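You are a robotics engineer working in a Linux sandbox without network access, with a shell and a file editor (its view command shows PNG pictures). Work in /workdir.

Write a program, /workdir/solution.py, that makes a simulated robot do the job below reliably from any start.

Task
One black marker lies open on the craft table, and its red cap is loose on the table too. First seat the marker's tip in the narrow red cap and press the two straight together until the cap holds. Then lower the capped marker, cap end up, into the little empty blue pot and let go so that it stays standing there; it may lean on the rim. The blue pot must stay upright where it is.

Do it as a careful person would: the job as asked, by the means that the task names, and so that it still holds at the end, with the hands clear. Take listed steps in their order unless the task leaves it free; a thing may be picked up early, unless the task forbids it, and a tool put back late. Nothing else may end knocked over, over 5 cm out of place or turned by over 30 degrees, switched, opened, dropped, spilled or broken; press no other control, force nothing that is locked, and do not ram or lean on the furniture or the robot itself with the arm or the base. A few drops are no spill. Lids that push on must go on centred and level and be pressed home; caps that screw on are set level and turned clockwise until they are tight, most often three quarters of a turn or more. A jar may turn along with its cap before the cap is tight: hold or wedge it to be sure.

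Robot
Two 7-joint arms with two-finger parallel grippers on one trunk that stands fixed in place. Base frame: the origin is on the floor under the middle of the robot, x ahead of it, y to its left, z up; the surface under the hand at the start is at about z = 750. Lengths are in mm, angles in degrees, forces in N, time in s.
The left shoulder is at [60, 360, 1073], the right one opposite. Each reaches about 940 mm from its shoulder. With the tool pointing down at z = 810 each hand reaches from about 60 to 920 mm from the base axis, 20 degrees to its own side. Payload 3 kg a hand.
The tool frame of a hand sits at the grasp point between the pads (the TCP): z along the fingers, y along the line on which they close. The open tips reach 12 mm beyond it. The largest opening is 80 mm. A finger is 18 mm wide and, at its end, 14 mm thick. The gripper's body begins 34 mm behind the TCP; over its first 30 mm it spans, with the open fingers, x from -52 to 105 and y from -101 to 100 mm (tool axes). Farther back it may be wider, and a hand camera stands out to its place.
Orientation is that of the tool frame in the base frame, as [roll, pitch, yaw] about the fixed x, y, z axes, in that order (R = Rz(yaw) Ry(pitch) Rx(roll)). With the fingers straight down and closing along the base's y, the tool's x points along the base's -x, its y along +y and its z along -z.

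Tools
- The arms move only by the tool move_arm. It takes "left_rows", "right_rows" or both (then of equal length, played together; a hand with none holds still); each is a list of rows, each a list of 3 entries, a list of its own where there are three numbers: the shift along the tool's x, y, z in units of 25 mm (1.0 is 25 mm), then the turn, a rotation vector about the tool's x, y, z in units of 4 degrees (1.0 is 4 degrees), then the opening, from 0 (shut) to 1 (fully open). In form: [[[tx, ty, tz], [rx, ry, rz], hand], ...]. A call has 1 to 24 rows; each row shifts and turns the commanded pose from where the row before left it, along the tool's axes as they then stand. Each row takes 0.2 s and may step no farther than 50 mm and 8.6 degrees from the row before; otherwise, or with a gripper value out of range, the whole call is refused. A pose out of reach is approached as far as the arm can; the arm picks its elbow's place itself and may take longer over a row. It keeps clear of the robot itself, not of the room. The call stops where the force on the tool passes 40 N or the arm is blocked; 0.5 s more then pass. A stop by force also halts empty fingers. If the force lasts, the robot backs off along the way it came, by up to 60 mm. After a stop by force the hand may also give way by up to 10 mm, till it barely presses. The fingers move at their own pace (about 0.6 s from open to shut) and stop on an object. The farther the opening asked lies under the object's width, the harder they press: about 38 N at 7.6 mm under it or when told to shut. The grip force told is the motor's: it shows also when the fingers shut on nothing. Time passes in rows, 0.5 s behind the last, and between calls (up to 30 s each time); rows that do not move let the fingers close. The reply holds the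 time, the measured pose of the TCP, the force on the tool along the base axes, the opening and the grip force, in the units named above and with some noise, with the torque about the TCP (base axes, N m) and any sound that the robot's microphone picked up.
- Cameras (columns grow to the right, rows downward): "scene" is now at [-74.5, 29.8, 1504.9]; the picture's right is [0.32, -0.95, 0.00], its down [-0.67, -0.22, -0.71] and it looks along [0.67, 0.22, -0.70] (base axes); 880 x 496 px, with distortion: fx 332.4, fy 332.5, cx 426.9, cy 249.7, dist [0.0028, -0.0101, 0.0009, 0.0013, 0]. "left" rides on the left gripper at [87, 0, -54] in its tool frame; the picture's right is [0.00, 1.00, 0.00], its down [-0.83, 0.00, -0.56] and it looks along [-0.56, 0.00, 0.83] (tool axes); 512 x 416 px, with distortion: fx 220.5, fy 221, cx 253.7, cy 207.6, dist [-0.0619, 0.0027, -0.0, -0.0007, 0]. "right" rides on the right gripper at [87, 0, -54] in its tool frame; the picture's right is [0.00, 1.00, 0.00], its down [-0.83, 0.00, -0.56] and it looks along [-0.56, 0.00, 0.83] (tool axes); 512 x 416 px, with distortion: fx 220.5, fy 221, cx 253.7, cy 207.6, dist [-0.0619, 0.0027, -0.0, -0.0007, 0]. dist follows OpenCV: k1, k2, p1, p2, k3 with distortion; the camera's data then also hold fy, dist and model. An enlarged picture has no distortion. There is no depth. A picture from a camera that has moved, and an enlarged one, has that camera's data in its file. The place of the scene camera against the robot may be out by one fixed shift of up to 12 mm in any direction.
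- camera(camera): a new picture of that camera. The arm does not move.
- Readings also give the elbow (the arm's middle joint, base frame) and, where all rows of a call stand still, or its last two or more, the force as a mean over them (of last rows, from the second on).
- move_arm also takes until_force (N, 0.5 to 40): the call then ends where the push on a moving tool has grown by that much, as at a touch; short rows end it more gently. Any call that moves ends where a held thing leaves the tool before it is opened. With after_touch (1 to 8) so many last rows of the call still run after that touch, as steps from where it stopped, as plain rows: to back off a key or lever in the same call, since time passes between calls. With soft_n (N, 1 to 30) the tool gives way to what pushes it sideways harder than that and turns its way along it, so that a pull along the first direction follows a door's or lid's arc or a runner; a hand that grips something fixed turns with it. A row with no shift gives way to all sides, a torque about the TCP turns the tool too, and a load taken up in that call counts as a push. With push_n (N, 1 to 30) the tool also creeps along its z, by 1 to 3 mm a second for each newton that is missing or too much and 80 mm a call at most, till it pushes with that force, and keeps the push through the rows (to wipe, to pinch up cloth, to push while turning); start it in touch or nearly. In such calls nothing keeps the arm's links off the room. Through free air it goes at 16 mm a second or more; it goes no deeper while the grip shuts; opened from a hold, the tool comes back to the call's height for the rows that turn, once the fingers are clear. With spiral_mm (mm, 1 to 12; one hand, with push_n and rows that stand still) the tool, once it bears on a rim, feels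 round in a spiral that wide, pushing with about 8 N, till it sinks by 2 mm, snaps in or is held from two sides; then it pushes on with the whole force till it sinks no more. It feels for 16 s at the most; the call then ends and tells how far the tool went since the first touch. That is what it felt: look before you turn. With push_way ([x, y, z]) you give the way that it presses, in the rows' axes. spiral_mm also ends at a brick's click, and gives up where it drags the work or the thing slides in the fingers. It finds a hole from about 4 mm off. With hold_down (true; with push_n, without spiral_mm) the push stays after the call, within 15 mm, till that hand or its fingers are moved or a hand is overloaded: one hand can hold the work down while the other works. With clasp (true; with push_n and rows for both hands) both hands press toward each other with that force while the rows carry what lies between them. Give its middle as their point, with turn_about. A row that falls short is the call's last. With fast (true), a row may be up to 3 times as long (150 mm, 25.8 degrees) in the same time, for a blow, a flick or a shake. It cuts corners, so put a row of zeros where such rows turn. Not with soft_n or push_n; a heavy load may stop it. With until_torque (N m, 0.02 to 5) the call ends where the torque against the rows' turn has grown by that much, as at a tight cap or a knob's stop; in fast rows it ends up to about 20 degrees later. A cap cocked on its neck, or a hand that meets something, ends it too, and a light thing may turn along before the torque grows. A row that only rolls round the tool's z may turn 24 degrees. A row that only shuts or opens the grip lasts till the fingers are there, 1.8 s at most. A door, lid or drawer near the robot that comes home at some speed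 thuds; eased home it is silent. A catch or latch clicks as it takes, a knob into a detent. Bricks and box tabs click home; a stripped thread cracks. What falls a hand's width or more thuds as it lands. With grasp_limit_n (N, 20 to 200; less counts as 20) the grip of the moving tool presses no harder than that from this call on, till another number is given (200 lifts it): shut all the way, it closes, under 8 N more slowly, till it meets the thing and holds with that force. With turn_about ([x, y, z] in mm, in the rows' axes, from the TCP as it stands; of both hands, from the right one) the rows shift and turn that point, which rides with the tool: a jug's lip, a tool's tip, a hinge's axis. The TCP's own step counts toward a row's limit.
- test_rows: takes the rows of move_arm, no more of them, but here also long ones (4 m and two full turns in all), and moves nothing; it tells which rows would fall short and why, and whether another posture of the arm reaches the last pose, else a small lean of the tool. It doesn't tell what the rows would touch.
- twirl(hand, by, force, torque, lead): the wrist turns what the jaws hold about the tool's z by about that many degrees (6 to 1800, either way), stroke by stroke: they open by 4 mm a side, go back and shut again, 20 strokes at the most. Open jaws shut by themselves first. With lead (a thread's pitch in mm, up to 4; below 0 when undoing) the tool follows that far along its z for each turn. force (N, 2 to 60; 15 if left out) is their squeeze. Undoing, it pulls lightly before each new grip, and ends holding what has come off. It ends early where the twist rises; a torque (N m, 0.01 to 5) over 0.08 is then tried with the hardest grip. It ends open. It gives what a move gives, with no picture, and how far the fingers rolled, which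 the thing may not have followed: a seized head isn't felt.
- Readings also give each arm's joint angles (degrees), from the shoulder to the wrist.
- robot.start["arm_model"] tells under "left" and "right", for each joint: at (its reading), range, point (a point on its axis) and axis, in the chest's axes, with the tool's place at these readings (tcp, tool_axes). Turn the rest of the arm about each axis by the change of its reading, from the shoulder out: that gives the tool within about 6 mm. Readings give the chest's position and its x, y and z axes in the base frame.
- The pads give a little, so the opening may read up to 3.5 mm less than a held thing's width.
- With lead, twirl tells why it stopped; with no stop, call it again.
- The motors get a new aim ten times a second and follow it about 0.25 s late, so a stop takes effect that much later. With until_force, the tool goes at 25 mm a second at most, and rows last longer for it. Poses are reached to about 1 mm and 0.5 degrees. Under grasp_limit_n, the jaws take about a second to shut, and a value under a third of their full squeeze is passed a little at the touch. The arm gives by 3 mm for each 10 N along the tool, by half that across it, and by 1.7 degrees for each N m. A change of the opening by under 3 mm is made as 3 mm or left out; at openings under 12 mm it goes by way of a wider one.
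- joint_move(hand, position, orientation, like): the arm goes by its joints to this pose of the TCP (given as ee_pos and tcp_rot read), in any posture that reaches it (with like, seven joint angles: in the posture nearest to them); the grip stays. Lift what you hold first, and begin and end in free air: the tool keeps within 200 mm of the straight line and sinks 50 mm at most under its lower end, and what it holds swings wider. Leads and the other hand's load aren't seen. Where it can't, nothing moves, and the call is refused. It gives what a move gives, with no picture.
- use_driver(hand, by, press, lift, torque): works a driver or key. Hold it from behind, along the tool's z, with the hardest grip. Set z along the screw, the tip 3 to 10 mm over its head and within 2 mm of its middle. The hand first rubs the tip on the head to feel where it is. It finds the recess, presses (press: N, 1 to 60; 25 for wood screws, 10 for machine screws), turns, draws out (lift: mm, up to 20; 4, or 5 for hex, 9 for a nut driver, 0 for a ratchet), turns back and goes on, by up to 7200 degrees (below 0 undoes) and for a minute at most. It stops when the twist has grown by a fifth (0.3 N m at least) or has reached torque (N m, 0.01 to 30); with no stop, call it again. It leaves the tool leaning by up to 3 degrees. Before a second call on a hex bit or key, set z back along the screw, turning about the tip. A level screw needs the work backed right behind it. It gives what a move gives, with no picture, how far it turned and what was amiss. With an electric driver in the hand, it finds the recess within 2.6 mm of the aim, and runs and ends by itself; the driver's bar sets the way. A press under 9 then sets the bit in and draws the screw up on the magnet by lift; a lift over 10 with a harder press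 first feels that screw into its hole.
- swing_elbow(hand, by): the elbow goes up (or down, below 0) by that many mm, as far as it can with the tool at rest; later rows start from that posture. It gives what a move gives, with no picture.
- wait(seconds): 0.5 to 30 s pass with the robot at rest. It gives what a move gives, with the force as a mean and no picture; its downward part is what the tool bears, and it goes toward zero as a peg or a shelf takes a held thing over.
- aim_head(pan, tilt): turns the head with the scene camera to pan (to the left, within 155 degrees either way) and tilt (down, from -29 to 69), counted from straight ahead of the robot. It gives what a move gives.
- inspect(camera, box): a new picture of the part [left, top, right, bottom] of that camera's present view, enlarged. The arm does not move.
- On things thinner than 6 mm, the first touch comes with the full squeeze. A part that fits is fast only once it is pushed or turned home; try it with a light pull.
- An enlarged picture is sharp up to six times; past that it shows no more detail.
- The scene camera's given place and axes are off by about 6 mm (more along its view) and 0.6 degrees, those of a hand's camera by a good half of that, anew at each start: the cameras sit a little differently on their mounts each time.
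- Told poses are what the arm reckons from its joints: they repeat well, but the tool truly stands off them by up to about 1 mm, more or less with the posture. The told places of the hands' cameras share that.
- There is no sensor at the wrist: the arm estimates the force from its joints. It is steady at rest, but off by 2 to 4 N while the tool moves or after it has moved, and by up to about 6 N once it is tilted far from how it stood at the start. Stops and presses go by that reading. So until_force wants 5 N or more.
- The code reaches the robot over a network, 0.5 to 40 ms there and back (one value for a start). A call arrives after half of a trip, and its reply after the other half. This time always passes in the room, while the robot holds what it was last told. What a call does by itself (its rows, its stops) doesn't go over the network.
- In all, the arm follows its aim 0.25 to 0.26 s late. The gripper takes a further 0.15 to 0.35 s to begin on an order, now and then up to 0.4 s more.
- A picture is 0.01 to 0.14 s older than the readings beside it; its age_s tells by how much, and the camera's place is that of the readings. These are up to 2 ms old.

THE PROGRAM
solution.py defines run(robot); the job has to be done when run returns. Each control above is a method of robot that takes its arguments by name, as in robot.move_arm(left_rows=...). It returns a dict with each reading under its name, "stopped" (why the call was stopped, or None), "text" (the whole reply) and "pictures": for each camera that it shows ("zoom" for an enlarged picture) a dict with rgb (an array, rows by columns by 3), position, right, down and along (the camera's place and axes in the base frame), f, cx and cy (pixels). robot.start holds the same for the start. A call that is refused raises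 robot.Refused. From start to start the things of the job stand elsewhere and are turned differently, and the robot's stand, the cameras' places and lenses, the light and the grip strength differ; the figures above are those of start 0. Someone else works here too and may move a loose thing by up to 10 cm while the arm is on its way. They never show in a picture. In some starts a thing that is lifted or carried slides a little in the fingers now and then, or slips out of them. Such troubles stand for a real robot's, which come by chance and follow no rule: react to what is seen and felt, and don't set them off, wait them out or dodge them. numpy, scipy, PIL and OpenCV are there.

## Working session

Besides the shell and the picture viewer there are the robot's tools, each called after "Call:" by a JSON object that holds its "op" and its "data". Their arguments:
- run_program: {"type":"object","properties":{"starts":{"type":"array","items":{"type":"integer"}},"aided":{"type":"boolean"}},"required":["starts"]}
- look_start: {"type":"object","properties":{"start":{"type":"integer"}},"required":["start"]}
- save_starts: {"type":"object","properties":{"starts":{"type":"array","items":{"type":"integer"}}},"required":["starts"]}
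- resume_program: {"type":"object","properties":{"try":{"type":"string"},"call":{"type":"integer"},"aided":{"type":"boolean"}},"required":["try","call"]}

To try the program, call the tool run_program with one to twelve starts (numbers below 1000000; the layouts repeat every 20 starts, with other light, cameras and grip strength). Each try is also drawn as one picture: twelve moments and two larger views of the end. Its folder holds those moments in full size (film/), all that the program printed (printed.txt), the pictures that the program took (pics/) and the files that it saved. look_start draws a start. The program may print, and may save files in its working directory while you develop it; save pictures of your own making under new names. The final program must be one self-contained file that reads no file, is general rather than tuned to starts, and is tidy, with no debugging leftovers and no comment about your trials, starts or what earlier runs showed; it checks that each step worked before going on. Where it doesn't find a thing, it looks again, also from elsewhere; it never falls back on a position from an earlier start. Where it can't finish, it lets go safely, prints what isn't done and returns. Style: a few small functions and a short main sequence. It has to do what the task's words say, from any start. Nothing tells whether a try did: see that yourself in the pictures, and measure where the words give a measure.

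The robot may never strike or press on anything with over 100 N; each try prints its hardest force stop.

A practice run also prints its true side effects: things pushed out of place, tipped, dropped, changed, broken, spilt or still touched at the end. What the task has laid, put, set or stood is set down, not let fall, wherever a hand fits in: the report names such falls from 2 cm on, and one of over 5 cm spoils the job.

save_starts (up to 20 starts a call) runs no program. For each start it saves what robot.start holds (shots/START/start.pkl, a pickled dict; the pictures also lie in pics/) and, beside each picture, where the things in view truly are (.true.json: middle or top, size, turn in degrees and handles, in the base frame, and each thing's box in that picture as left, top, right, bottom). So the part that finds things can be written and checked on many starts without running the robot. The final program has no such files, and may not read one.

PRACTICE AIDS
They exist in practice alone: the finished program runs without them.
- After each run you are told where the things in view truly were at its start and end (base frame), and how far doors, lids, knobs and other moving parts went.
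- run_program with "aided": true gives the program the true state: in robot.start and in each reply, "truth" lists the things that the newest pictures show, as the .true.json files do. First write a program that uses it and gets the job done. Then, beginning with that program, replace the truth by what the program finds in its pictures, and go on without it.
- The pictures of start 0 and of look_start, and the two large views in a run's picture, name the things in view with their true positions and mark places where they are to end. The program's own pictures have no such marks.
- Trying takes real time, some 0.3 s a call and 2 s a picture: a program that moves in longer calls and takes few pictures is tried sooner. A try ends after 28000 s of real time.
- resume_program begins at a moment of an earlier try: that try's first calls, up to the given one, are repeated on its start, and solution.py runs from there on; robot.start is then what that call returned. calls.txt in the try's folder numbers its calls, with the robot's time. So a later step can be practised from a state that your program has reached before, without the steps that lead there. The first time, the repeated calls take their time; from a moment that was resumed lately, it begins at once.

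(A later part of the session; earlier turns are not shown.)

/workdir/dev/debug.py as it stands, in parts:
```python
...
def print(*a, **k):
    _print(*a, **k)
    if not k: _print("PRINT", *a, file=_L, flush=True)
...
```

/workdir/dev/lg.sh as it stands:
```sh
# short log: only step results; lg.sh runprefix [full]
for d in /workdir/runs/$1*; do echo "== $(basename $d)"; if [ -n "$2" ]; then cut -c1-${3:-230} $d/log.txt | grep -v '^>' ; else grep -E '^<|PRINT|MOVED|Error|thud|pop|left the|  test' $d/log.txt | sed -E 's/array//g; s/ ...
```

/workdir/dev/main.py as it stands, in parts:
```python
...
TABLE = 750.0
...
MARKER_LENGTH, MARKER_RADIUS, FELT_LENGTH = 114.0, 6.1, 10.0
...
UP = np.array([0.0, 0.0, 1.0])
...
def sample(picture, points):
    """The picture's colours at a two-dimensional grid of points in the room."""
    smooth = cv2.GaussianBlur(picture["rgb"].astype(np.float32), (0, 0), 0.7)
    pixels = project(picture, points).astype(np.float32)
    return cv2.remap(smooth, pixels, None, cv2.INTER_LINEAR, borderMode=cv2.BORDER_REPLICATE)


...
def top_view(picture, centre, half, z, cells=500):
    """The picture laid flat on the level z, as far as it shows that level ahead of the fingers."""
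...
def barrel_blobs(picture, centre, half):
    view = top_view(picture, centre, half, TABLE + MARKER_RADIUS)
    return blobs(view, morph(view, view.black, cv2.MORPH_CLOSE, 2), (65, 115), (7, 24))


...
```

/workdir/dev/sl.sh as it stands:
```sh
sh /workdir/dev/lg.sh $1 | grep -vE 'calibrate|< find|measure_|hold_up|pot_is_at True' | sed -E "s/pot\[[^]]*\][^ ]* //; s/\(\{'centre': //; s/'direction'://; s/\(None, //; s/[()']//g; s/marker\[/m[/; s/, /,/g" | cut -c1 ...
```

```bash
cd /workdir && sed -n 300,860p dev/main.py
```

```text
    pictures, maps = [], []
    for x, y, lift, heading in ((0, 70, 250, 180), (0, -70, 220, 180), (40, 0, 170, 135), (40, 0, 170, 225)):
        hand.move((at_height(hand.home + [x, y, 0], TABLE + lift), (heading, 0, 0)), step=45)
        pictures.append(hand.look())
        view = top_view(pictures[-1], hand.home + [60, 0, 0], 250, TABLE)
        shade = np.log(view.grey + 0.05)
        pattern = np.clip(128 + 250 * (shade - cv2.GaussianBlur(shade, (0, 0), 12)), 0, 255)
        maps.append((pattern.astype(np.uint8), morph(view, view.seen, cv2.MORPH_ERODE, 15)))
    matches = []
    for a, b in combinations(range(len(maps)), 2):
        shared = (maps[a][1] & maps[b][1]).astype(np.uint8)
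        corners = cv2.goodFeaturesToTrack(maps[a][0], 200, 0.02, 10, mask=shared)
        if corners is not None:
            tracked = cv2.calcOpticalFlowPyrLK(maps[a][0], maps[b][0], corners, None, maxLevel=2)[0]
            back = cv2.calcOpticalFlowPyrLK(maps[b][0], maps[a][0], tracked, None, maxLevel=2)[0]
            sure = (np.linalg.norm(back - corners, axis=2) < 0.5) & (np.linalg.norm(tracked - corners, axis=2) < 15)
            cells = [np.pad(c[sure][:, ::-1], ((0, 0), (0, 1))) for c in (corners, tracked)]
            matches.append([(pictures[i], view.points[0, 0] + c * view.cell) for i, c in zip((a, b), cells)])

    def on_table(picture, points, error):
        eye = remount(picture, error)["position"]
        rays = Rotation.from_rotvec(picture["tool"] @ error[3:], degrees=True).apply(points - picture["position"])
        return eye + rays * (TABLE - eye[2]) / rays[:, 2:]

    def misfit(error):
        gaps = [(on_table(*first, error) - on_table(*second, error)).ravel() for first, second in matches]
        return np.concatenate([*gaps, error * [0.1, 0.1, 0.1, 1, 1, 1]])

    rough = least_squares(misfit, np.zeros(6), loss="soft_l1").x
    hand.mount_error = least_squares(misfit, rough, loss="cauchy", f_scale=0.5).x


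# ---------------------------------------------------------------- things on the table

def cap_blobs(picture, centre, half):
    view = top_view(picture, centre, half, TABLE + 14)
    return blobs(view, view.red, (14, 75), (9, 30))


def barrel_blobs(picture, centre, half):
    view = top_view(picture, centre, half, TABLE + MARKER_RADIUS)
    return blobs(view, morph(view, view.black, cv2.MORPH_CLOSE, 2), (65, 115), (7, 24))


def pot_blobs(picture, centre, half):
    view = top_view(picture, centre, half, TABLE + POT_HEIGHT - 8)
    return blobs(view, morph(view, view.blue, cv2.MORPH_CLOSE, 8), (36, 80), (30, 60))


def square(centre, half, z):
    return [at_height(centre + half * np.array([a, b, 0]), z) for a in (-1, 1) for b in (-1, 1)]


def standing_cap(picture, centre, height):
    """The upright cap's round top at that height, to be gripped on either side of its clip."""
    view = top_view(picture, centre, 45, TABLE + height, 360)
    for top in blobs(view, morph(view, view.red, cv2.MORPH_OPEN, 4.5), (11, 22), (11, 22)):
        clip = view.red & morph(view, top.patch, cv2.MORPH_DILATE, 5) & ~morph(view, top.patch, cv2.MORPH_DILATE, 1.2)
        turn = bearing(view.points[clip].mean(0) - top.centre) if clip.any() else 180
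        return SimpleNamespace(centre=top.centre, end=top.centre - CAP_LENGTH * UP, direction=-UP,
                               grip=top.centre - 8 * UP, headings=(turn, turn + 180))
    return None


def hollowness(hand, end, direction):
    """How much darker an end of the lying cap is in the middle than at its rim, as the open mouth is."""
    turn = bearing(direction)
    hand.put_camera_over(end + 140 * direction, hand.headings(turn - 50, turn, turn + 50))
    face = end + np.arange(-11, 11, 0.25)[:, None, None] * UP + np.arange(-3, 4)[:, None] * np.cross(UP, direction)
    red, green, _ = np.moveaxis(sample(hand.look(square(end, 25, end[2])), face), -1, 0)
    rim = np.minimum(np.maximum.accumulate(red - green), np.maximum.accumulate((red - green)[::-1])[::-1])
    return np.median(((rim - red) / (abs(rim) + 20)).max(0))


def study_cap(hand, centre):
    """Looks at the cap from straight above, and at both its ends if it lies."""
    hand.put_camera_over(centre)
    picture = hand.look(square(centre, 35, TABLE + 20))
    view = top_view(picture, centre, 45, TABLE + CAP_RADIUS, 360)
    for body in blobs(view, view.red, (CAP_LENGTH - 5, CAP_LENGTH + 6), (11, 22)):
        direction = max((body.axis, -body.axis),
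                        key=lambda way: hollowness(hand, body.centre + way * CAP_LENGTH / 2, way))
        return SimpleNamespace(centre=body.centre, end=body.centre + direction * CAP_LENGTH / 2, direction=direction,
                               grip=body.centre - 9 * direction, headings=(bearing(direction),))
    return standing_cap(picture, centre, CAP_LENGTH)


def upright_marker(hand, place):
    """The cap of the capped marker, if that has landed standing on its tail near the place."""
    for _ in range(2):
        hand.put_camera_over(place, height=CARRY + 30)
        picture = hand.look()
        view = top_view(picture, place, 70, TABLE + HANG + CAP_LENGTH)
        if not view.red.any():
            return None
        place = np.median(view.points[view.red], 0)
    return standing_cap(picture, place, HANG + CAP_LENGTH)


def study_marker(hand, centre):
    """Finds the lying marker's red tail plug, and at its other end the felt tip or the cap."""
    hand.move(*hand.choose([(at_height(centre, TRAVEL), (h, 0, 0))] for h in (180, 140, 220)))
    picture = hand.look(square(centre, 75, TABLE))
    view = top_view(picture, centre, 100, TABLE + MARKER_RADIUS)
    for barrel in barrel_blobs(picture, centre, 100):
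        offsets = view.points - barrel.centre
        along, across = offsets @ barrel.axis, offsets @ np.cross(UP, barrel.axis)
        beyond = abs(along) - barrel.length / 2
        ends = [view.red & (along * sign > 0) & (beyond > -6) & (beyond < 24) & (abs(across) < 8) for sign in (1, -1)]
        areas = [end.sum() * view.cell ** 2 for end in ends]
        if min(areas) < 6:
            continue
        capped = barrel.length < 88
        if capped and max(areas) < 200:
            continue
        widths = [across[end].std() for end in ends]
        front = np.argmax(areas) if capped else np.argmin(widths)
        direction = barrel.axis * (1, -1)[front]
        tail = barrel.centre - direction * (barrel.length / 2 + 5)
        return SimpleNamespace(centre=barrel.centre, end=tail + MARKER_LENGTH * direction, direction=direction,
                               grip=tail + 27 * direction, headings=(bearing(direction),))
    return None


def pot_in(picture, centre):
    """The middle of the pot's rim, from the outline of an upright pot fitted to the blue patch."""
    def outline(points):
        moments = cv2.moments(cv2.convexHull(points[:, :2].astype(np.float32)))
        return np.array([moments["m10"], moments["m01"], 0]) / moments["m00"], moments["m00"]

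    view = top_view(picture, centre, 70, TABLE + POT_HEIGHT, 280)
    turn = np.linspace(0, 2 * np.pi, 36)
    ring = np.stack([np.cos(turn), np.sin(turn), 0 * turn], 1)
    eye = picture["position"]
    for blob in blobs(view, morph(view, view.blue, cv2.MORPH_CLOSE, 9), (38, 66), (36, 56)):
        foot = at_height(blob.centre, TABLE) + POT_FOOT_RADIUS * ring - eye
        foot = eye + foot * (1 + POT_HEIGHT / foot[:, 2:])
        model, model_area = outline(np.vstack([blob.centre + POT_RADIUS * ring, foot]))
        patch, patch_area = outline(view.points[blob.patch])
        if 0.65 < patch_area / model_area < 1.25:
            return SimpleNamespace(centre=blob.centre + patch - model)
    return None


def study_pot(hand, centre):
    """Looks at the pot from beside its middle, so that a hanging marker does not hide it."""
    hand.move((at_height(centre + [0, 45, 0], CARRY), NEUTRAL))
    return pot_in(hand.look(square(centre, 55, TABLE + 30)), centre)


def guesses(hand, item):
    """Where the item was last, then the likely patches from one lookout after another."""
    if item.place is not None:
        yield item.place
    for lookout in hand.lookouts * 2:
        hand.move((np.array(lookout), NEUTRAL))
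        for blob in item.spot(hand.look(), hand.position, 450)[:3]:
            yield blob.centre


def find(hand, item):
    """Looks closely at each guess, till the item shows where it is looked for."""
    for centre in guesses(hand, item):
        for _ in range(3):
            item.place, sighting = None, item.study(hand, centre)
            if sighting is None:
                break
            item.place = sighting.centre
            if np.linalg.norm((sighting.centre - centre)[:2]) < 8:
                return sighting
            centre = sighting.centre
    raise OutOfReach(f"the {item.name} is nowhere to be seen")


# ---------------------------------------------------------------- things in the hands

def redness(rgb):
    return (rgb[..., 0] - rgb[..., 1]) / (rgb[..., 0] + rgb[..., 1] + 20)


def darkness(rgb):
    return -np.log(rgb[..., 0] + 8) / 3


def sight_plane(picture, shade, near, far, radius, leans):
    """The normal of the plane through the camera and a rod that is expected to run from near to far."""
    cell, eye = 0.1, picture["position"]
    side = unit(np.cross(far - near, near - eye))
    along, across = np.linspace(-0.5, 0.5, 30), np.arange(-200, 201) * cell
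    points = (near + far) / 2 + along[:, None, None] * (far - near) + across[:, None] * side
    edges = gaussian_filter1d(shade(sample(picture, points)), 3, axis=1, order=1) * in_view(picture, points)
    best = (0.0,)
    for lean in leans * np.linalg.norm(far - near):
        rise = np.mean([np.interp(across + lean * a, across, row, 0, 0) for a, row in zip(along, edges)], 0)
        for width in (2 * radius / cell * np.linspace(0.88, 1.12, 13)).astype(int):
            pair = np.sqrt(np.maximum(rise[:-width], 0) * np.maximum(-rise[width:], 0))
            best = max(best, (pair.max(), across[pair.argmax()] + width * cell / 2, lean))
    if best[0] < 0.004:
        raise Trouble("a held thing does not show where it should")
    _, offset, lean = best
    return unit(np.cross(near + (offset - lean / 2) * side - eye, far + (offset + lean / 2) * side - eye))


def rod_line(hand, pictures, shade, span, radius):
    """The held rod's end and direction, corrected sideways by both cameras, within `span` of that end.

    The pads keep the rod square to their closing line, so only the other hand's camera can see it lean.
    """
    end, direction = hand.load_line()
    for _ in range(2):
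        near, far = (end - direction * distance for distance in span)
        normals, levels = [], []
        for side, picture in pictures.items():
            leans = np.zeros(1) if side == hand.side else np.arange(-0.3, 0.3, 0.004)
            normals.append(sight_plane(picture, shade, near, far, radius, leans))
            levels.append(normals[-1] @ picture["position"])
        crossing = unit(np.cross(*normals))
        if abs(crossing @ direction) < 0.9:
            raise Trouble("the two cameras disagree about a held thing")
        direction = crossing * np.sign(crossing @ direction)
        end = np.linalg.solve([*normals, direction], [*levels, direction @ end])
    return end, direction


def dip_along(picture, shade, point, direction, lanes):
    """How far from the point, along a rod, the shade falls most steeply."""
    side = unit(np.cross(direction, point - picture["position"]))
    run = np.arange(-16, 16, 0.2)
    strip = sample(picture, point + run[:, None, None] * direction + np.array(lanes)[:, None] * side)
    return run[gaussian_filter1d(shade(strip).mean(1), 3, order=1).argmin()]


def measure_marker(left, pictures, capped=False):
    tip, direction = rod_line(left, pictures, darkness, (33, 66), MARKER_RADIUS)
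    black_end = tip - direction * (CAP_DEPTH if capped else FELT_LENGTH)
    slide = dip_along(pictures["left"], darkness, black_end, direction, (-0.7, 0, 0.7))
    left.note_load(tip + slide * direction, direction)


def measure_cap(right, pictures):
    mouth, direction = rod_line(right, pictures, redness, (1, 15), CAP_RADIUS)
    slide = dip_along(pictures["left"], redness, mouth, direction, (-5, -4, 4, 5))
    right.note_load(mouth + slide * direction, direction)


def look_from_both(left, right, *more):
    tip, direction = left.load_line()
    points = [tip + 20 * direction, tip - 70 * direction, *more]
    return {hand.side: hand.look(points) for hand in (left, right)}


def wears_cap(left):
    """Whether the cap sits on the held marker."""
    tip, direction = left.load_line()
    run, across = np.arange(4, 30.0), np.arange(-14, 14.0)
    rgb = sample(left.look(), tip - run[:, None, None] * direction + across[:, None] * left.axes[:, 1])
    return (rgb[..., 0] > 3 * rgb[..., 1] + 10).sum() > 140


def measure_hanging(right):
    """Corrects the lean of the hanging marker by the edge of its red tail plug, where that shows."""
    mouth, direction = right.load_line()
    tail = mouth + direction * HANG
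    view = top_view(right.look(square(tail, 30, tail[2])), tail, 30, tail[2], 200)
    glow = cv2.GaussianBlur(view.glow, (0, 0), 0.8 / view.cell)
    edge = view.points[glow > (1 + glow.max()) / 2]
    if glow.max() > 1.15 and np.ptp(edge, axis=0).max() < 2.5 * MARKER_RADIUS:
        top = mouth - direction * CAP_LENGTH
        direction = unit(edge.mean(0) - 0.5 * MARKER_RADIUS * right.axes[:, 0] - top)
        right.note_load(top + direction * CAP_LENGTH, direction)


def pot_is_at(right, pot):
    """Whether the pot still shows there, round the hanging marker."""
    middle = pot - 8 * UP
    view = top_view(right.look(square(middle, 45, middle[2])), middle, 45, middle[2], 180)
    blue = view.points[morph(view, view.blue, cv2.MORPH_OPEN, 1.5)]
    return (len(blue) * view.cell ** 2 > 300
            and np.linalg.norm(np.percentile(blue, [2, 98], axis=0).mean(0) - middle) < 8)


def shows_in_pot(right, pot):
    """Whether the cap shows from two sides at one place, as high as it is when the marker stands in the pot."""
    places = []
    for side in (-45, 45):
        right.move((at_height(pot + [0, side, 0], TABLE + 220), NEUTRAL))
        view = top_view(right.look(), pot, 90, TABLE + 95, 180)
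        red = view.points[view.red]
        if len(red) * view.cell ** 2 < 100:
            return False
        places.append(np.median(red, 0))
    return np.linalg.norm(places[0] - places[1]) < 15 and np.linalg.norm((places[0] - pot)[:2]) < 70


# ---------------------------------------------------------------- the steps

def pick(hand, item, seen):
    """Takes the item from above, with the fingertips just off the table if it lies."""
    grip = at_height(seen.grip, max(seen.grip[2], TABLE + FINGER_REACH + 2))
    over = at_height(grip, max(grip[2] + 28, TABLE + 60))
    path = hand.choose([(point, (heading, 0, 0)) for point in (over + 90 * UP, over, grip)]
                       for heading in hand.headings(*seen.headings))
    hand.set_opening(34)
    hand.move(*path[:2])
    hand.move(path[1])
    if hand.feel(grip - hand.position, 7):
        raise Missed("something is in the way of the fingers")
    hand.grasp(item, seen.end, seen.direction)
    hand.shift((over[2] + 40 - hand.position[2]) * UP)
    item.place = None


def put_down(hand, job):
    """Lowers the load onto a free spot that both hands reach, and lets go."""
    item = hand.load.item
    taken = [other.place for other in (job.marker, job.cap, job.pot) if other.place is not None]
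    spot = max((SITE + [0, y, 0] for y in (0, -110, 110, 200)),
               key=lambda spot: min([150, *(np.linalg.norm((spot - place)[:2]) for place in taken)]))
    hangs = job.capped and hand.holds_from_behind()
    attitude = (90, 0, 65) if hangs else (hand.easy_heading, 0, 0)
    hand.move((at_height(spot, CARRY if hangs else TRAVEL), attitude), (at_height(spot, TABLE + 65), attitude))
    hand.feel(-58 * UP, 5)
    hand.set_opening(34)
    item.place = spot
    hand.park()


def fetch(hand, helper, item, job):
    """Picks the item up. If the hand cannot get at it, the helper brings it nearer first."""
    try:
        pick(hand, item, find(hand, item))
    except OutOfReach:
        hand.park()
        if helper.load:
            put_down(helper, job)
        pick(helper, item, find(helper, item))
        put_down(helper, job)
        pick(hand, item, find(hand, item))


def hold_up(left):
    """Holds the marker upright, tip up, where the right hand can work on it."""
    if left.attitude()[2] < 80:
        left.move((SITE + [0, 220, 20], NEUTRAL), (SITE + [0, 150, 0], SIDEWAYS))
    left.move((SITE, SIDEWAYS))


def pose_for(hand, grip, end, direction, attitude):
    """The pose, near that attitude, which brings the end and direction of a grip to those given."""
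    axes = tool_axes(attitude)
    axes = Rotation.align_vectors([direction], [axes @ grip.direction])[0].as_matrix() @ axes
    turned = hand.attitude(axes)
    turned[0] = attitude[0] + (turned[0] - attitude[0] + 180) % 360 - 180
    return end - axes @ grip.end, turned


def line_up(left, right):
    """Brings the cap over the felt tip, straight in line with the marker."""
    attitude = NEUTRAL if right.holds_from_behind() else INVERTED
    hold_up(left)
    beside = pose_for(right, right.load, left.load_line()[0] + [0, -55, 0], -UP, attitude)
    right.move((beside[0] + [0, -60, 0], beside[1]), beside)
    for slack in (1, 1, 1, 1.5, 2, 2.5):
        mouth, cap_direction = right.load_line()
        pictures = look_from_both(left, right, mouth, mouth - 25 * cap_direction)
        measure_marker(left, pictures)
        measure_cap(right, pictures)
        (tip, direction), (mouth, cap_direction) = left.load_line(), right.load_line()
        aside = np.linalg.norm(np.cross(mouth - tip, direction))
        if aside < slack and np.linalg.norm(np.cross(cap_direction, direction)) < np.radians(2 * slack):
            return
        clear, entered = (pose_for(right, right.load, tip + gap * direction, -direction, attitude) for gap in (9, -5))
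        if aside > 3:
            right.move((at_height(right.position, clear[0][2]), right.attitude()), clear, step=12)
        right.play(right.rows([entered], 3, 2), until_force=6)
    raise Trouble("the cap does not line up with the marker")


def press_on(left, right):
    """Slides the cap over the tip, then presses harder and harder till it snaps home."""
    def left_to_go():
        (tip, direction), (mouth, _) = left.load_line(), right.load_line()
        return (mouth - tip) @ direction + CAP_DEPTH

    down = -left.load_line()[1]
    right.feel(down * (left_to_go() + 8), 7)
    if abs(left_to_go()) > 6:
        raise Trouble("the cap does not slide on")
    for force in (21, 27, 33):
        if "snap" not in str(right.readings.get("heard")):
            right.feel(down * (force + 3), force)
    if "snap" not in str(right.readings.get("heard")):
        raise Trouble("the cap does not snap home")


def take_over(left, right, cap, heading):
    """Takes the cap, which sits on the marker in the left hand, by its top."""
    tip = left.load_line()[0]
    right.set_opening(40)
    right.move((at_height(right.position, tip[2] + 60), right.attitude()),
               (tip + [0, -120, 60], NEUTRAL), (tip + 40 * UP, NEUTRAL))
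    measure_marker(left, look_from_both(left, right), capped=True)
    tip, direction = left.load_line()
    mouth = tip - CAP_DEPTH * direction
    grip = SimpleNamespace(end=(CAP_LENGTH - 8) * UP, direction=UP)
    above = pose_for(right, grip, mouth + 30 * direction, -direction, (heading, 0, 0))
    right.move(above)
    right.move(above)
    if right.feel(-30 * direction, 7):
        raise Missed("something is in the way of the fingers")
    right.grasp(cap, mouth, -direction)


def cap_marker(left, right, job):
    """Ends with the cap fast on the marker and the right hand holding it by the top."""
    if not left.load:
        fetch(left, right, job.marker, job)
    if wears_cap(left):
        hold_up(left)
        take_over(left, right, job.cap, 180)
    else:
        job.capped = False
        if not right.load:
            left.park()
            fetch(right, left, job.cap, job)
            right.move((SITE + [0, -110, 80], NEUTRAL))
        line_up(left, right)
    if not job.capped:
        press_on(left, right)
        job.capped = True
    if not right.holds_from_behind():
        take_over(left, right, job.cap, INVERTED[0] - 90)


def hand_over(left, right):
    left.set_opening(45)
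    left.shift(-110 * left.axes[:, 2], step=30)
    right.move((at_height(right.position, CARRY), NEUTRAL))
    left.park()


def enter_pot(right, job):
    """Lowers the hanging marker till its tail stands on the pot's floor, and tells where that is."""
    for _ in range(3):
        pot = find(right, job.pot).centre
        measure_hanging(right)
        above = pose_for(right, right.load, pot + (HANG + 10) * UP, -UP, ACROSS)
        right.move((at_height(above[0], CARRY), above[1]), above, step=15)
        if pot_is_at(right, pot) and not right.feel(-25 * UP, 6) and pot_is_at(right, pot):
            if not right.feel(-38 * UP, 5):
                raise Trouble("the marker does not reach the floor of the pot")
            return at_height(pot, right.load_line()[0][2] - HANG)
        right.shift((CARRY - right.position[2]) * UP)
    raise Trouble("the marker does not go into the pot")


def leaning_path(right, foot, lean):
    """Poses that lean the marker over to the pot's rim, while its tail crosses to the opposite wall."""
    path = []
    for share, lift in [(share, 4) for share in np.linspace(0, 1, 7)] + [(1, 1)]:
        attitude = (ACROSS[0], 0, share * lean)
        direction = tool_axes(attitude)[:, 2]
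        tail = foot + lift * UP + share * np.sign(lean) * TAIL_TRAVEL * tool_axes(ACROSS)[:, 0]
        path.append(pose_for(right, right.load, tail - HANG * direction, direction, attitude))
    return path


def stand_in_pot(right, job):
    """Leans the marker on the rim and lets go. Left to topple by itself, it could knock the light pot over."""
    foot = enter_pot(right, job)
    right.move(*right.choose(leaning_path(right, foot, lean) for lean in (LEAN, -LEAN)), step=5)
    right.set_opening(50)
    right.shift(-35 * right.axes[:, 2])
    right.shift(50 * UP)


def attempt(left, right, job):
    """Does what is left of the job, from wherever things are."""
    if job.pot.place is None:
        find(right, job.pot)
    if job.capped and not (left.load or right.load):
        standing = job.cap.place is not None and upright_marker(right, job.cap.place)
        if standing:
            pick(right, job.cap, standing)
        elif shows_in_pot(right, job.pot.place):
            return
    if not (job.capped and right.holds_from_behind()):
        right.park()
        cap_marker(left, right, job)
    if left.load:
        hand_over(left, right)
    stand_in_pot(right, job)
    if not shows_in_pot(right, job.pot.place):
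        raise Missed("the marker does not stand in the pot")


def withdraw(left, right, job, start_afresh):
    """Brings both hands into the clear. To start afresh, they set down what they hold."""
    for hand in (right, left):
        if hand.load and not hand.holds():
            hand.load.item.place, hand.load = hand.position, None
    if job.capped and left.load and right.load:
        right.set_opening(40)
    for hand in (right, left):
        hand.park()
    for hand in (right, left) if start_afresh else ():
        if hand.load:
            put_down(hand, job)
        hand.unwind()


def run(robot):
    readings = dict(robot.start)
    left = Hand(robot, readings, "left", (450, 430, 0), 115,
                ((430, 120, 1000), (520, 250, 1000), (520, -50, 1000), (330, 50, 1050)))
    right = Hand(robot, readings, "right", (480, -240, 0), 235,
                 ((500, -240, 1050), (460, 60, 1000), (620, -300, 1000), (560, 0, 1050), (350, -350, 1000)))
    job = SimpleNamespace(
        marker=SimpleNamespace(name="marker", spot=barrel_blobs, study=study_marker, place=None),
        cap=SimpleNamespace(name="cap", spot=cap_blobs, study=study_cap, place=None),
        pot=SimpleNamespace(name="blue pot", spot=pot_blobs, study=study_pot, place=None),
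        capped=False)
    calibrate(left)
    calibrate(right)
    trouble = None
    for _ in range(ATTEMPTS):
        try:
            if trouble:
                withdraw(left, right, job, not isinstance(trouble, Missed))
            attempt(left, right, job)
            print("The capped marker stands in the blue pot.")
            return
        except (Trouble, robot.Refused) as error:
            trouble = error
            print(f"Trouble: {trouble}.")
    with suppress(Trouble, robot.Refused):
        withdraw(left, right, job, True)
    print("Not done: the marker is not in the pot" + ("." if job.capped else " and its cap is not on."))
```

```bash
cd /workdir && cat dev/faults.py dev/debug.py dev/build.sh; ls runs | tail -12; sh dev/sl.sh 022_start9 150 | head -90
```

```text
FAULTS = {
 3: [("<measure_hanging", 1, "right", "drop")],
 9: [("<measure_hanging", 1, "right", "drop")],
 16: [("<measure_hanging", 1, "right", "toss")],
 19: [("<measure_hanging", 1, "right", "toss")],
 6: [(">line_up", 1, "right", ("at", (330, -200, 930)))],
}


# ---- development hooks
import pickle as _pk, functools as _ft, traceback as _tb
np.set_printoptions(precision=1, suppress=True, linewidth=200)
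_L = open("log.txt", "w"); _T = {}; _N = [0]; _P = []
def _log(*a): print(*a, file=_L, flush=True)
def _truth(): return " ".join(f"{k.split()[-1]}{[int(x) for x in v['centre']]}y{v['yaw']:.0f}t{v['tilt']}" for k, v in _T.items())
_print = print
def print(*a, **k):
    _print(*a, **k)
    if not k: _print("PRINT", *a, file=_L, flush=True)
class _Spy:
    def __init__(s, r): s._r = r; s.start = r.start; s.Refused = r.Refused
    def __getattr__(s, n):
        f = getattr(s._r, n)
        def g(**k):
            r = f(**k); _N[0] += 1
            for t in r.get("truth", []):
                if t["name"] in ("red marker", "red marker cap", "painted mini pot"):
                    o = _T.get(t["name"])
                    if o and o["centre"][2] < 775 and t["centre"][2] < 775 and np.linalg.norm(np.subtract(o["centre"], t["centre"])[:2]) > 3: _log("  !! MOVED", f"#{_N[0]}", t["name"], o["centre"], o["yaw"], "->", t["centre"], t["yaw"])
                    _T[t["name"]] = t
            if n == "joint_move": _log(f"  #{_N[0]} PRINT joint_move", k["hand"], r[k["hand"]+"_ee_pos"], np.round(r[k["hand"]+"_joint angles"]), r["stopped"])
            if n == "move_arm":
                h = "left" if "left_rows" in k else "right"
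                _log(f"  #{_N[0]} t{r['time']} {h[0]} n{len(k[h+'_rows'])} uf{k.get('until_force','')}", r[h+"_ee_pos"], r[h+"_tcp_rot"], "F", r[h+"_contact_force"], "w", r["left_width"], r["right_width"], "g", r[h+"_grip_force"], "q", np.round(r[h+"_joint angles"]).astype(int), r.get("heard", ""), (r["stopped"] or "")[:75])
            elif n == "test_rows" and "short" in r["text"]: _log("  test", r["text"][:170])
            return r
        return g
_POTS = [(624,-182),(503,-348),(634,-211),(722,-227),(739,-186),(656,-245),(680,-288),(494,-414),(489,-145),(491,-238),(597,-270),(580,-126),(607,-198),(701,-167),(494,-168),(501,-251),(655,-370),(506,-378),(568,-263),(407,-377)]
_H = {}; _C = {}
_init = Hand.__init__
def _dbg_init(self, *a): _init(self, *a); _H[self.side] = self
Hand.__init__ = _dbg_init
def _fault(at, out=None):
    if "painted mini pot" not in _T: return
    if "L" not in _C: _C["L"] = int(np.argmin(np.linalg.norm(np.array(_POTS) - _T["painted mini pot"]["centre"][:2], axis=1)))
    _C[at] = _C.get(at, 0) + 1
    for when, nth, side, what in FAULTS.get(_C["L"], ()):
        if when == at and nth == _C[at]:
            h = _H[side]; _log("  PRINT FAULT", at, side, what)
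            if what == "drop":
                for o in (0.45, 0): h.robot.move_arm(**{side + "_rows": [[[0, 0, 0], [0, 0, 0], o]]})
                r = h.robot.move_arm(**{side + "_rows": [[[0, 0, 0], [0, 0, 0], 0]]}); h.readings.update(r)
            elif what[0] == "at":
                h.move((np.array(what[1], float), NEUTRAL))
                for o in (0.45, 0, 0): r = h.robot.move_arm(**{side + "_rows": [[[0, 0, 0], [0, 0, 0], o]]})
                h.readings.update(r)
            elif what == "trouble": raise Trouble("simulated")
            elif what[0] == "moved":
                for k in ("centre", "grip", "end"):
                    if hasattr(out, k): setattr(out, k, getattr(out, k) + [what[1], what[2], 0])
            elif what[0] == "tilt":
                h.move((h.position + [0, what[3], 0], (what[1], 0, what[2])))
                for o in (0.45, 0, 0): r = h.robot.move_arm(**{side + "_rows": [[[0, 0, 0], [0, 0, 0], o]]})
                h.readings.update(r)
            elif what == "toss":
                h.robot.move_arm(**{side + "_rows": [[[0, 0.5 * s, 0], [0, 0, 0], o] for s, o in ((1, 0), (1, 0.45), (1, 0.45), (1, 0.45), (-2, 0.45), (-2, 0.45))]})
                r = h.robot.move_arm(**{side + "_rows": [[[0, 0, 0], [0, 0, 0], 0]]}); h.readings.update(r)
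            else:
                R = Rotation.from_euler("y", what[2], degrees=True)
                h.load.end = R.apply(h.load.end) + [what[0], 0, what[1]]; h.load.direction = R.apply(h.load.direction)
def _wrap(name, show):
    f = globals().get(name)
    if f is None: return
    @_ft.wraps(f)
    def g(*a, **k):
        _log(">", name)
        _fault(">" + name)
        out = f(*a, **k); _log("<", name, show(a, out)); _fault("<" + name, out); return out
    globals()[name] = g
_thing = lambda a, o: (o and {k: v for k, v in vars(o).items() if k in ("centre", "direction")}, _truth())
for _n in ("study_cap", "study_marker", "study_pot", "upright_marker"): _wrap(_n, _thing)
_wrap("find", lambda a, o: a[1].name)
_wrap("calibrate", lambda a, o: a[0].mount_error.round(2).tolist())
for _n in ("measure_marker", "measure_cap", "measure_hanging"): _wrap(_n, lambda a, o: (a[0].load.end, (a[0].load.direction * 57.3), "base", a[0].load_line()[0], a[0].load_line()[1] * 57.3, _truth()))
for _n in ("pick", "put_down", "hold_up", "line_up", "press_on", "take_over", "hand_over", "enter_pot", "stand_in_pot", "wears_cap", "hollowness", "pot_is_at", "shows_in_pot", "withdraw"): _wrap(_n, lambda a, o: (o, _truth()))
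_look = Hand.look
def _dbg_look(self, points=None):
    p = _look(self, points); _P.append(dict(p, n=_N[0], side=self.side, tcp=self.position, load=self.load and (self.load.end, self.load.direction), truth=dict(_T), pts=points)); _log(f"  pic #{_N[0]} [{len(_P)-1}]", self.side); return p
Hand.look = _dbg_look
_run = run
def run(robot):
    try: _run(_Spy(robot))
    except Exception: _log(_tb.format_exc()); print(_tb.format_exc()[-300:])
    finally: _pk.dump(_P, open("pics.pkl", "wb"))
cd /workdir; if [ "$1" = clean ]; then cp dev/main.py solution.py; elif [ "$1" = faults ]; then cat dev/main.py dev/faults.py dev/debug.py > solution.py; else (cat dev/main.py; echo "FAULTS = {}"; cat dev/debug.py) > solution.py; fi; python3 -m py_compile solution.py
020_start79
021_start0
021_start1
021_start2
021_start3
021_start5
021_start7
022_start16
022_start19
022_start3
022_start6
022_start9
== 022_start9
< study_pot [ 492.1,-237.3,790. ]},m[520,57,756]y180t90 cap[518,150,770]y180t0
< study_marker [518.7,54.9,756.1], [ 0.,1.,-0.]},m[520,57,756]y180t90 cap[518,150,770]y180t0
< pick m[519,57,841]y179t90 cap[518,150,770]y180t0
< wears_cap False,m[519,57,841]y179t90 cap[518,150,770]y180t0
< study_cap [520.5,151.1,790. ], [-0.,-0.,-1.]},m[419,430,892]y-90t90 cap[518,150,770]y180t0
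< study_cap [520.2,151.1,790. ], [-0.,-0.,-1.]},m[419,429,892]y-90t90 cap[518,150,770]y180t0
< pick m[420,429,892]y-90t90 cap[518,151,838]y-180t0
< line_up m[489,2,878]y1t0 cap[486,2,951]y180t1
< press_on m[489,3,873]y1t1 cap[488,3,920]y180t1
< hand_over m[487,2,876]y2t1 cap[486,2,923]y-180t1
< study_pot [ 492.,-237.,790.]},m[489,-193,877]y1t1 cap[488,-192,924]y180t1
PRINT Trouble: a thing has slipped out of the fingers.
< withdraw m[549,-179,757]y-72t89 cap[594,-167,759]y107t89
< upright_marker m[549,-179,757]y-72t89 cap[594,-167,759]y107t89
< shows_in_pot False,m[549,-179,757]y-72t89 cap[594,-167,759]y107t89
 test left hand would fall short: row 3 row 3: the arm would meet the other arm; short by 62.0 mm and 0.0 degrees; no clear posture reaches the last p
 test left hand would fall short: row 3 row 3: the arm would meet the other arm; short by 62.0 mm and 7.0 degrees; no clear posture reaches the last p
 test left hand would fall short: row 3 row 3: the arm would meet the other arm; short by 50.0 mm and 5.0 degrees; no clear posture reaches the last p
< study_marker [ 539.7,-179.6,756.1], [ 1. ,0.2,-0. ]},m[549,-179,757]y-72t89 cap[594,-167,759]y107t89
< pick m[548,-177,844]y101t90 cap[594,-167,846]y-79t90
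< put_down m[474,-11,757]y-38t89 cap[447,-49,759]y142t89
< study_marker [477.5,-3.4,756.1], [-0.6,-0.8,0. ]},m[474,-11,757]y-38t89 cap[447,-49,759]y142t89
< study_marker [475.8,-5.4,756.1], [ 0.6,0.8,-0. ]},m[474,-11,757]y-38t89 cap[447,-49,759]y142t89
 !! MOVED #131 red marker cap [447.0,-49.0,759.0] 142.0 -> [444.0,-47.0,761.0] -35.0
< pick m[473,-10,843]y146t88 cap[444,-47,846]y-35t88
< wears_cap False,m[473,-10,843]y146t88 cap[444,-47,846]y-35t88
< study_cap m[432,430,893]y-86t88 cap[479,430,897]y93t88
< put_down m[483,27,757]y-154t89 cap[503,-16,759]y26t89
< hollowness np.float32-0.07631105,m[483,27,757]y-154t89 cap[503,-16,759]y26t89
< hollowness np.float32-0.13830647,m[483,27,757]y-154t89 cap[503,-16,759]y26t89
< study_cap [501.6,-14.7,757. ], [-0.4,0.9,0. ]},m[483,27,757]y-154t89 cap[503,-16,759]y26t89
< pick m[483,27,843]y-154t89 cap[503,-16,845]y26t90
< put_down m[466,259,757]y-152t89 cap[487,217,759]y27t89
 test right hand would fall short: row 2 row 2: the arm is stretched; short by 45.0 mm and 5.0 degrees; no clear posture reaches the last pose from he
< hollowness np.float32-0.063872516,m[466,259,757]y-152t89 cap[487,217,759]y27t89
< hollowness np.float32-0.114094004,m[466,259,757]y-152t89 cap[487,217,759]y27t89
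< study_cap [486.5,219.2,757. ], [-0.4,0.9,0. ]},m[466,259,757]y-152t89 cap[487,217,759]y27t89
 test right hand would fall short: row 2 row 2: the arm is stretched; short by 45.0 mm and 5.0 degrees; no clear posture reaches the last pose from he
< hollowness np.float32-0.064091235,m[466,259,757]y-152t89 cap[487,217,759]y27t89
< hollowness np.float32-0.10749945,m[466,259,757]y-152t89 cap[487,217,759]y27t89
< study_cap [486.6,218.8,757. ], [-0.4,0.9,0. ]},m[466,259,757]y-152t89 cap[487,217,759]y27t89
< pick m[466,259,843]y-152t90 cap[488,217,845]y27t90
PRINT Trouble: a thing has slipped out of the fingers.
< withdraw m[424,-240,892]y-89t90 cap[471,-239,894]y91t90
< study_marker m[425,-240,893]y-89t90 cap[472,-239,895]y91t90
 test left hand would fall short: row 1,2,3,4 row 1: the arm would meet the other arm; short by 25.0 mm and 0.0 degrees; no clear posture reaches the 
 test left hand would fall short: row 1,2,3,4 row 1: the arm would meet the other arm; short by 55.0 mm and 5.0 degrees; no clear posture reaches the 
 test left hand would fall short: row 1,2,3,4 row 1: the arm would meet the other arm; short by 23.0 mm and 2.0 degrees; no clear posture reaches the 
< put_down m[457,-35,757]y-32t89 cap[483,4,759]y148t89
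< study_marker [450.7,-41.6,756.1], [0.6,0.8,0. ]},m[457,-35,757]y-32t89 cap[483,4,759]y148t89
< pick m[456,-34,843]y-31t90 cap[482,5,845]y149t90
PRINT Trouble: the right hand fell short of its goal.
PRINT Trouble: the right hand fell short of its goal.
< put_down m[475,188,757]y149t89 cap[448,149,759]y-31t89
 #269 PRINT joint_move right [480.5,-240.4,999.7] [ 12. -13. 4. 145. 2. 49. 15.] None
 #270 PRINT joint_move left [450.0,430.4,1000.3] [-19. -21. 8. 152. 4. 49. -13.] None
< withdraw m[475,188,757]y149t89 cap[448,149,759]y-31t89
< study_marker [481.7,199.4,756.1], [-0.6,-0.8,-0. ]},m[475,188,757]y149t89 cap[448,149,759]y-31t89
< study_marker [481.7,199.7,756.1], [-0.6,-0.8,-0. ]},m[475,188,757]y149t89 cap[448,149,759]y-31t89
< pick m[474,188,843]y147t90 cap[448,149,845]y-33t90
< wears_cap True,m[474,188,843]y147t90 cap[448,149,845]y-33t90
< take_over m[490,4,880]y-107t1 cap[491,7,927]y72t1
PRINT Trouble: the cap does not snap home.
 #301 t469.8 r n4 uf [492.6,11.2,956.4] [-179.9,0.6,-179.9] F [-0.4,0.3,-1.9] w 11.5 17.2 g 27.3 q [ 24 12 18 122 -6 46 44] pop 
< put_down m[450,424,922]y-108t1 cap[488,211,770]y126t0
 #310 PRINT joint_move right [479.8,-240.4,1000.2] [ 10. -14. 6. 145. 2. 49. 15.] None
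< put_down m[480,31,756]y25t90 cap[488,211,770]y126t0
 #317 PRINT joint_move left [450.1,429.6,999.9] [-19. -21. 9. 152. 4. 49. -13.] None
< withdraw m[480,31,756]y25t90 cap[488,211,770]y126t0
< study_marker [479.8,28.6,756.1], [-0.4,0.9,0. ]},m[480,31,756]y25t90 cap[488,211,770]y126t0
< study_marker [480.3,28. ,756.1], [-0.4,0.9,0. ]},m[480,31,756]y25t90 cap[488,211,770]y126t0
< pick m[479,30,842]y24t90 cap[488,211,770]y126t0
< wears_cap False,m[479,30,842]y24t90 cap[488,211,770]y126t0
< study_cap [490.1,211.4,790. ], [-0.,-0.,-1.]},m[422,430,894]y88t90 cap[488,211,770]y126t0
< pick m[422,430,894]y89t90 cap[489,212,838]y126t0
< line_up m[489,2,878]y-102t0 cap[491,2,950]y0t1
< press_on m[490,3,873]y-102t1 cap[492,3,920]y0t0
< hand_over m[488,2,875]y-102t1 cap[491,2,922]y0t1
< study_pot [ 492.1,-236.9,790. ]},m[489,-192,876]y-102t1 cap[492,-192,923]y0t1
< pot_is_at True,m[494,-235,859]y-13t0 cap[494,-233,906]y90t0
< pot_is_at True,m[494,-235,834]y-13t0 cap[494,-233,881]y90t0
< enter_pot [ 492.1,-236.9,752.4],m[495,-235,810]y-13t0 cap[495,-233,857]y90t0
< stand_in_pot m[493,-217,802]y-10t33 cap[493,-189,841]y91t33
< shows_in_pot True,m[493,-217,802]y-10t33 cap[493,-189,841]y91t33
PRINT The capped marker stands in the blue pot.
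```

```bash
cd /workdir && grep -n -B3 "< study_marker" runs/022_start9/log.txt | grep -E "pic|study_marker" | cut -c1-160; cat > /tmp/sm.py <<'E'
import sys, pickle, numpy as np
sys.path.insert(0,'/workdir/dev')
import main as M
from main import *
for run in sys.argv[1:]:
    P=pickle.load(open(f'/workdir/runs/{run}/pics.pkl','rb'))
    import re
    L=open(f'/workdir/runs/{run}/log.txt').read().split('\n')
    for i,l in enumerate(L):
        if l.startswith('< study_marker'):
            k=int(re.search(r'\[(\d+)\]',L[i-1]).group(1)) if 'pic' in L[i-1] else None
            if k is None: continue
            p=P[k]; centre=np.mean(p['pts'],0)
            view = top_view(p, centre, 100, TABLE + MARKER_RADIUS)
            for barrel in barrel_blobs(p, centre, 100):
                offsets = view.points - barrel.centre
                along, across = offsets @ barrel.axis, offsets @ np.cross(UP, barrel.axis)
                beyond = abs(along) - barrel.length / 2
                ends = [view.red & (along * sign > 0) & (beyond > -6) & (beyond < 24) & (abs(across) < 8) for sign in (1, -1)]
                areas = [end.sum() * view.cell ** 2 for end in ends]
                print(run,k,round(barrel.length,1),np.round(areas),np.round([across[e].std() if e.any() else 0 for e in ends],1), barrel.axis.round(1))
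E
python3 /tmp/sm.py 022_start9 022_start16 022_start3 020_start60 020_start63 020_start66
```

```text
34-> study_marker
36-  pic #27 [11] left
37:< study_marker ({'centre': array([518.7,  54.9, 756.1]), 'direction': array([ 0.,  1., -0.])}, 'marker[520, 57, 756]y180t90 pot[491, -238, 770]y-160t0 cap[51
160-> study_marker
162-  pic #106 [30] right
163:< study_marker ({'centre': array([ 539.7, -179.6,  756.1]), 'direction': array([ 1. ,  0.2, -0. ])}, 'marker[549, -179, 757]y-72t89 pot[491, -238, 770]y-160
182-> study_marker
184-  pic #122 [31] left
185:< study_marker ({'centre': array([477.5,  -3.4, 756.1]), 'direction': array([-0.6, -0.8,  0. ])}, 'marker[474, -11, 757]y-38t89 pot[491, -238, 770]y-160t0 c
186-> study_marker
188-  pic #125 [32] left
189:< study_marker ({'centre': array([475.8,  -5.4, 756.1]), 'direction': array([ 0.6,  0.8, -0. ])}, 'marker[474, -11, 757]y-38t89 pot[491, -238, 770]y-160t0 c
321-> study_marker
323-  pic #226 [55] left
324:< study_marker (None, 'marker[425, -240, 893]y-89t90 pot[491, -238, 770]y-160t0 cap[472, -239, 895]y91t90')
347-> study_marker
349-  pic #247 [60] right
350:< study_marker ({'centre': array([450.7, -41.6, 756.1]), 'direction': array([0.6, 0.8, 0. ])}, 'marker[457, -35, 757]y-32t89 pot[491, -238, 770]y-160t0 cap[
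387-> study_marker
389-  pic #274 [61] left
390:< study_marker ({'centre': array([481.7, 199.4, 756.1]), 'direction': array([-0.6, -0.8, -0. ])}, 'marker[475, 188, 757]y149t89 pot[491, -238, 770]y-160t0 c
391-> study_marker
393-  pic #277 [62] left
394:< study_marker ({'centre': array([481.7, 199.7, 756.1]), 'direction': array([-0.6, -0.8, -0. ])}, 'marker[475, 188, 757]y149t89 pot[491, -238, 770]y-160t0 c
455-> study_marker
457-  pic #321 [66] left
458:< study_marker ({'centre': array([479.8,  28.6, 756.1]), 'direction': array([-0.4,  0.9,  0. ])}, 'marker[480, 31, 756]y25t90 pot[491, -238, 770]y-160t0 cap
459-> study_marker
461-  pic #324 [67] left
462:< study_marker ({'centre': array([480.3,  28. , 756.1]), 'direction': array([-0.4,  0.9,  0. ])}, 'marker[480, 31, 756]y25t90 pot[491, -238, 770]y-160t0 cap
022_start9 11 96.6 [64. 20.] [3.1 0.7] [-0. -1.  0.]
022_start9 30 78.1 [ 76. 315.] [3.  3.9] [-1.  -0.2  0. ]
022_start9 31 86.6 [367.  51.] [3.5 2.7] [-0.6 -0.8  0. ]
022_start9 32 93.0 [332.  49.] [3.2 2.7] [-0.6 -0.8  0. ]
022_start9 60 77.9 [ 68. 302.] [2.9 3.7] [-0.6 -0.8 -0. ]
022_start9 61 77.2 [343.  53.] [4.2 2.8] [-0.6 -0.8 -0. ]
022_start9 62 76.9 [337.  49.] [4.1 2.7] [-0.6 -0.8 -0. ]
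022_start9 66 96.8 [21. 58.] [0.7 2.9] [-0.4  0.9  0. ]
022_start9 67 97.3 [22. 52.] [0.7 2.7] [-0.4  0.9  0. ]
022_start16 11 99.0 [62. 22.] [3.  0.8] [-0. -1. -0.]
022_start16 43 107.9 [170.  62.] [2.7 3. ] [-0.2  1.  -0. ]
022_start16 44 108.4 [160.  58.] [2.6 2.9] [-0.2  1.  -0. ]
022_start16 45 106.3 [266.  56.] [4.  2.9] [-0.6 -0.8  0. ]
022_start16 46 107.2 [264.  50.] [4.1 2.8] [-0.6 -0.8  0. ]
022_start16 66 107.0 [ 70. 171.] [3.2 2.4] [-0.4  0.9  0. ]
022_start16 67 107.7 [ 67. 154.] [3.1 2.3] [-0.4  0.9 -0. ]
022_start16 71 97.2 [23. 58.] [0.8 2.9] [-0.4  0.9  0. ]
022_start16 72 97.5 [25. 55.] [0.8 2.8] [-0.4  0.9  0. ]
022_start3 13 97.0 [63. 26.] [3.1 0.9] [-0. -1.  0.]
020_start60 11 97.0 [64. 22.] [3.1 0.7] [-0. -1.  0.]
020_start63 12 96.5 [65. 18.] [3.  0.6] [-0. -1.  0.]
020_start66 11 96.9 [64. 22.] [3.  0.8] [-0. -1. -0.]
```

```bash
cd /workdir && cat > /tmp/sm2.py <<'E'
import sys, pickle, numpy as np
sys.path.insert(0,'/workdir/dev')
from main import *
ims=[]
for run,k in (('022_start9',11),('022_start9',30),('022_start9',32),('022_start16',43),('022_start16',45),('022_start16',66)):
    P=pickle.load(open(f'/workdir/runs/{run}/pics.pkl','rb'))
    p=P[k]; centre=np.mean(p['pts'],0)
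    view = top_view(p, centre, 80, TABLE + MARKER_RADIUS,320)
    rgb=sample(p,view.points).clip(0,255).astype(np.uint8)
    m=np.zeros_like(rgb); m[view.red]=(255,0,0); m[view.black,1]=255
    ims.append(np.vstack([rgb,m]))
cv2.imwrite('/tmp/sm.png',np.hstack(ims)[...,::-1])
E
python3 /tmp/sm2.py
```

```text
(no output)
```

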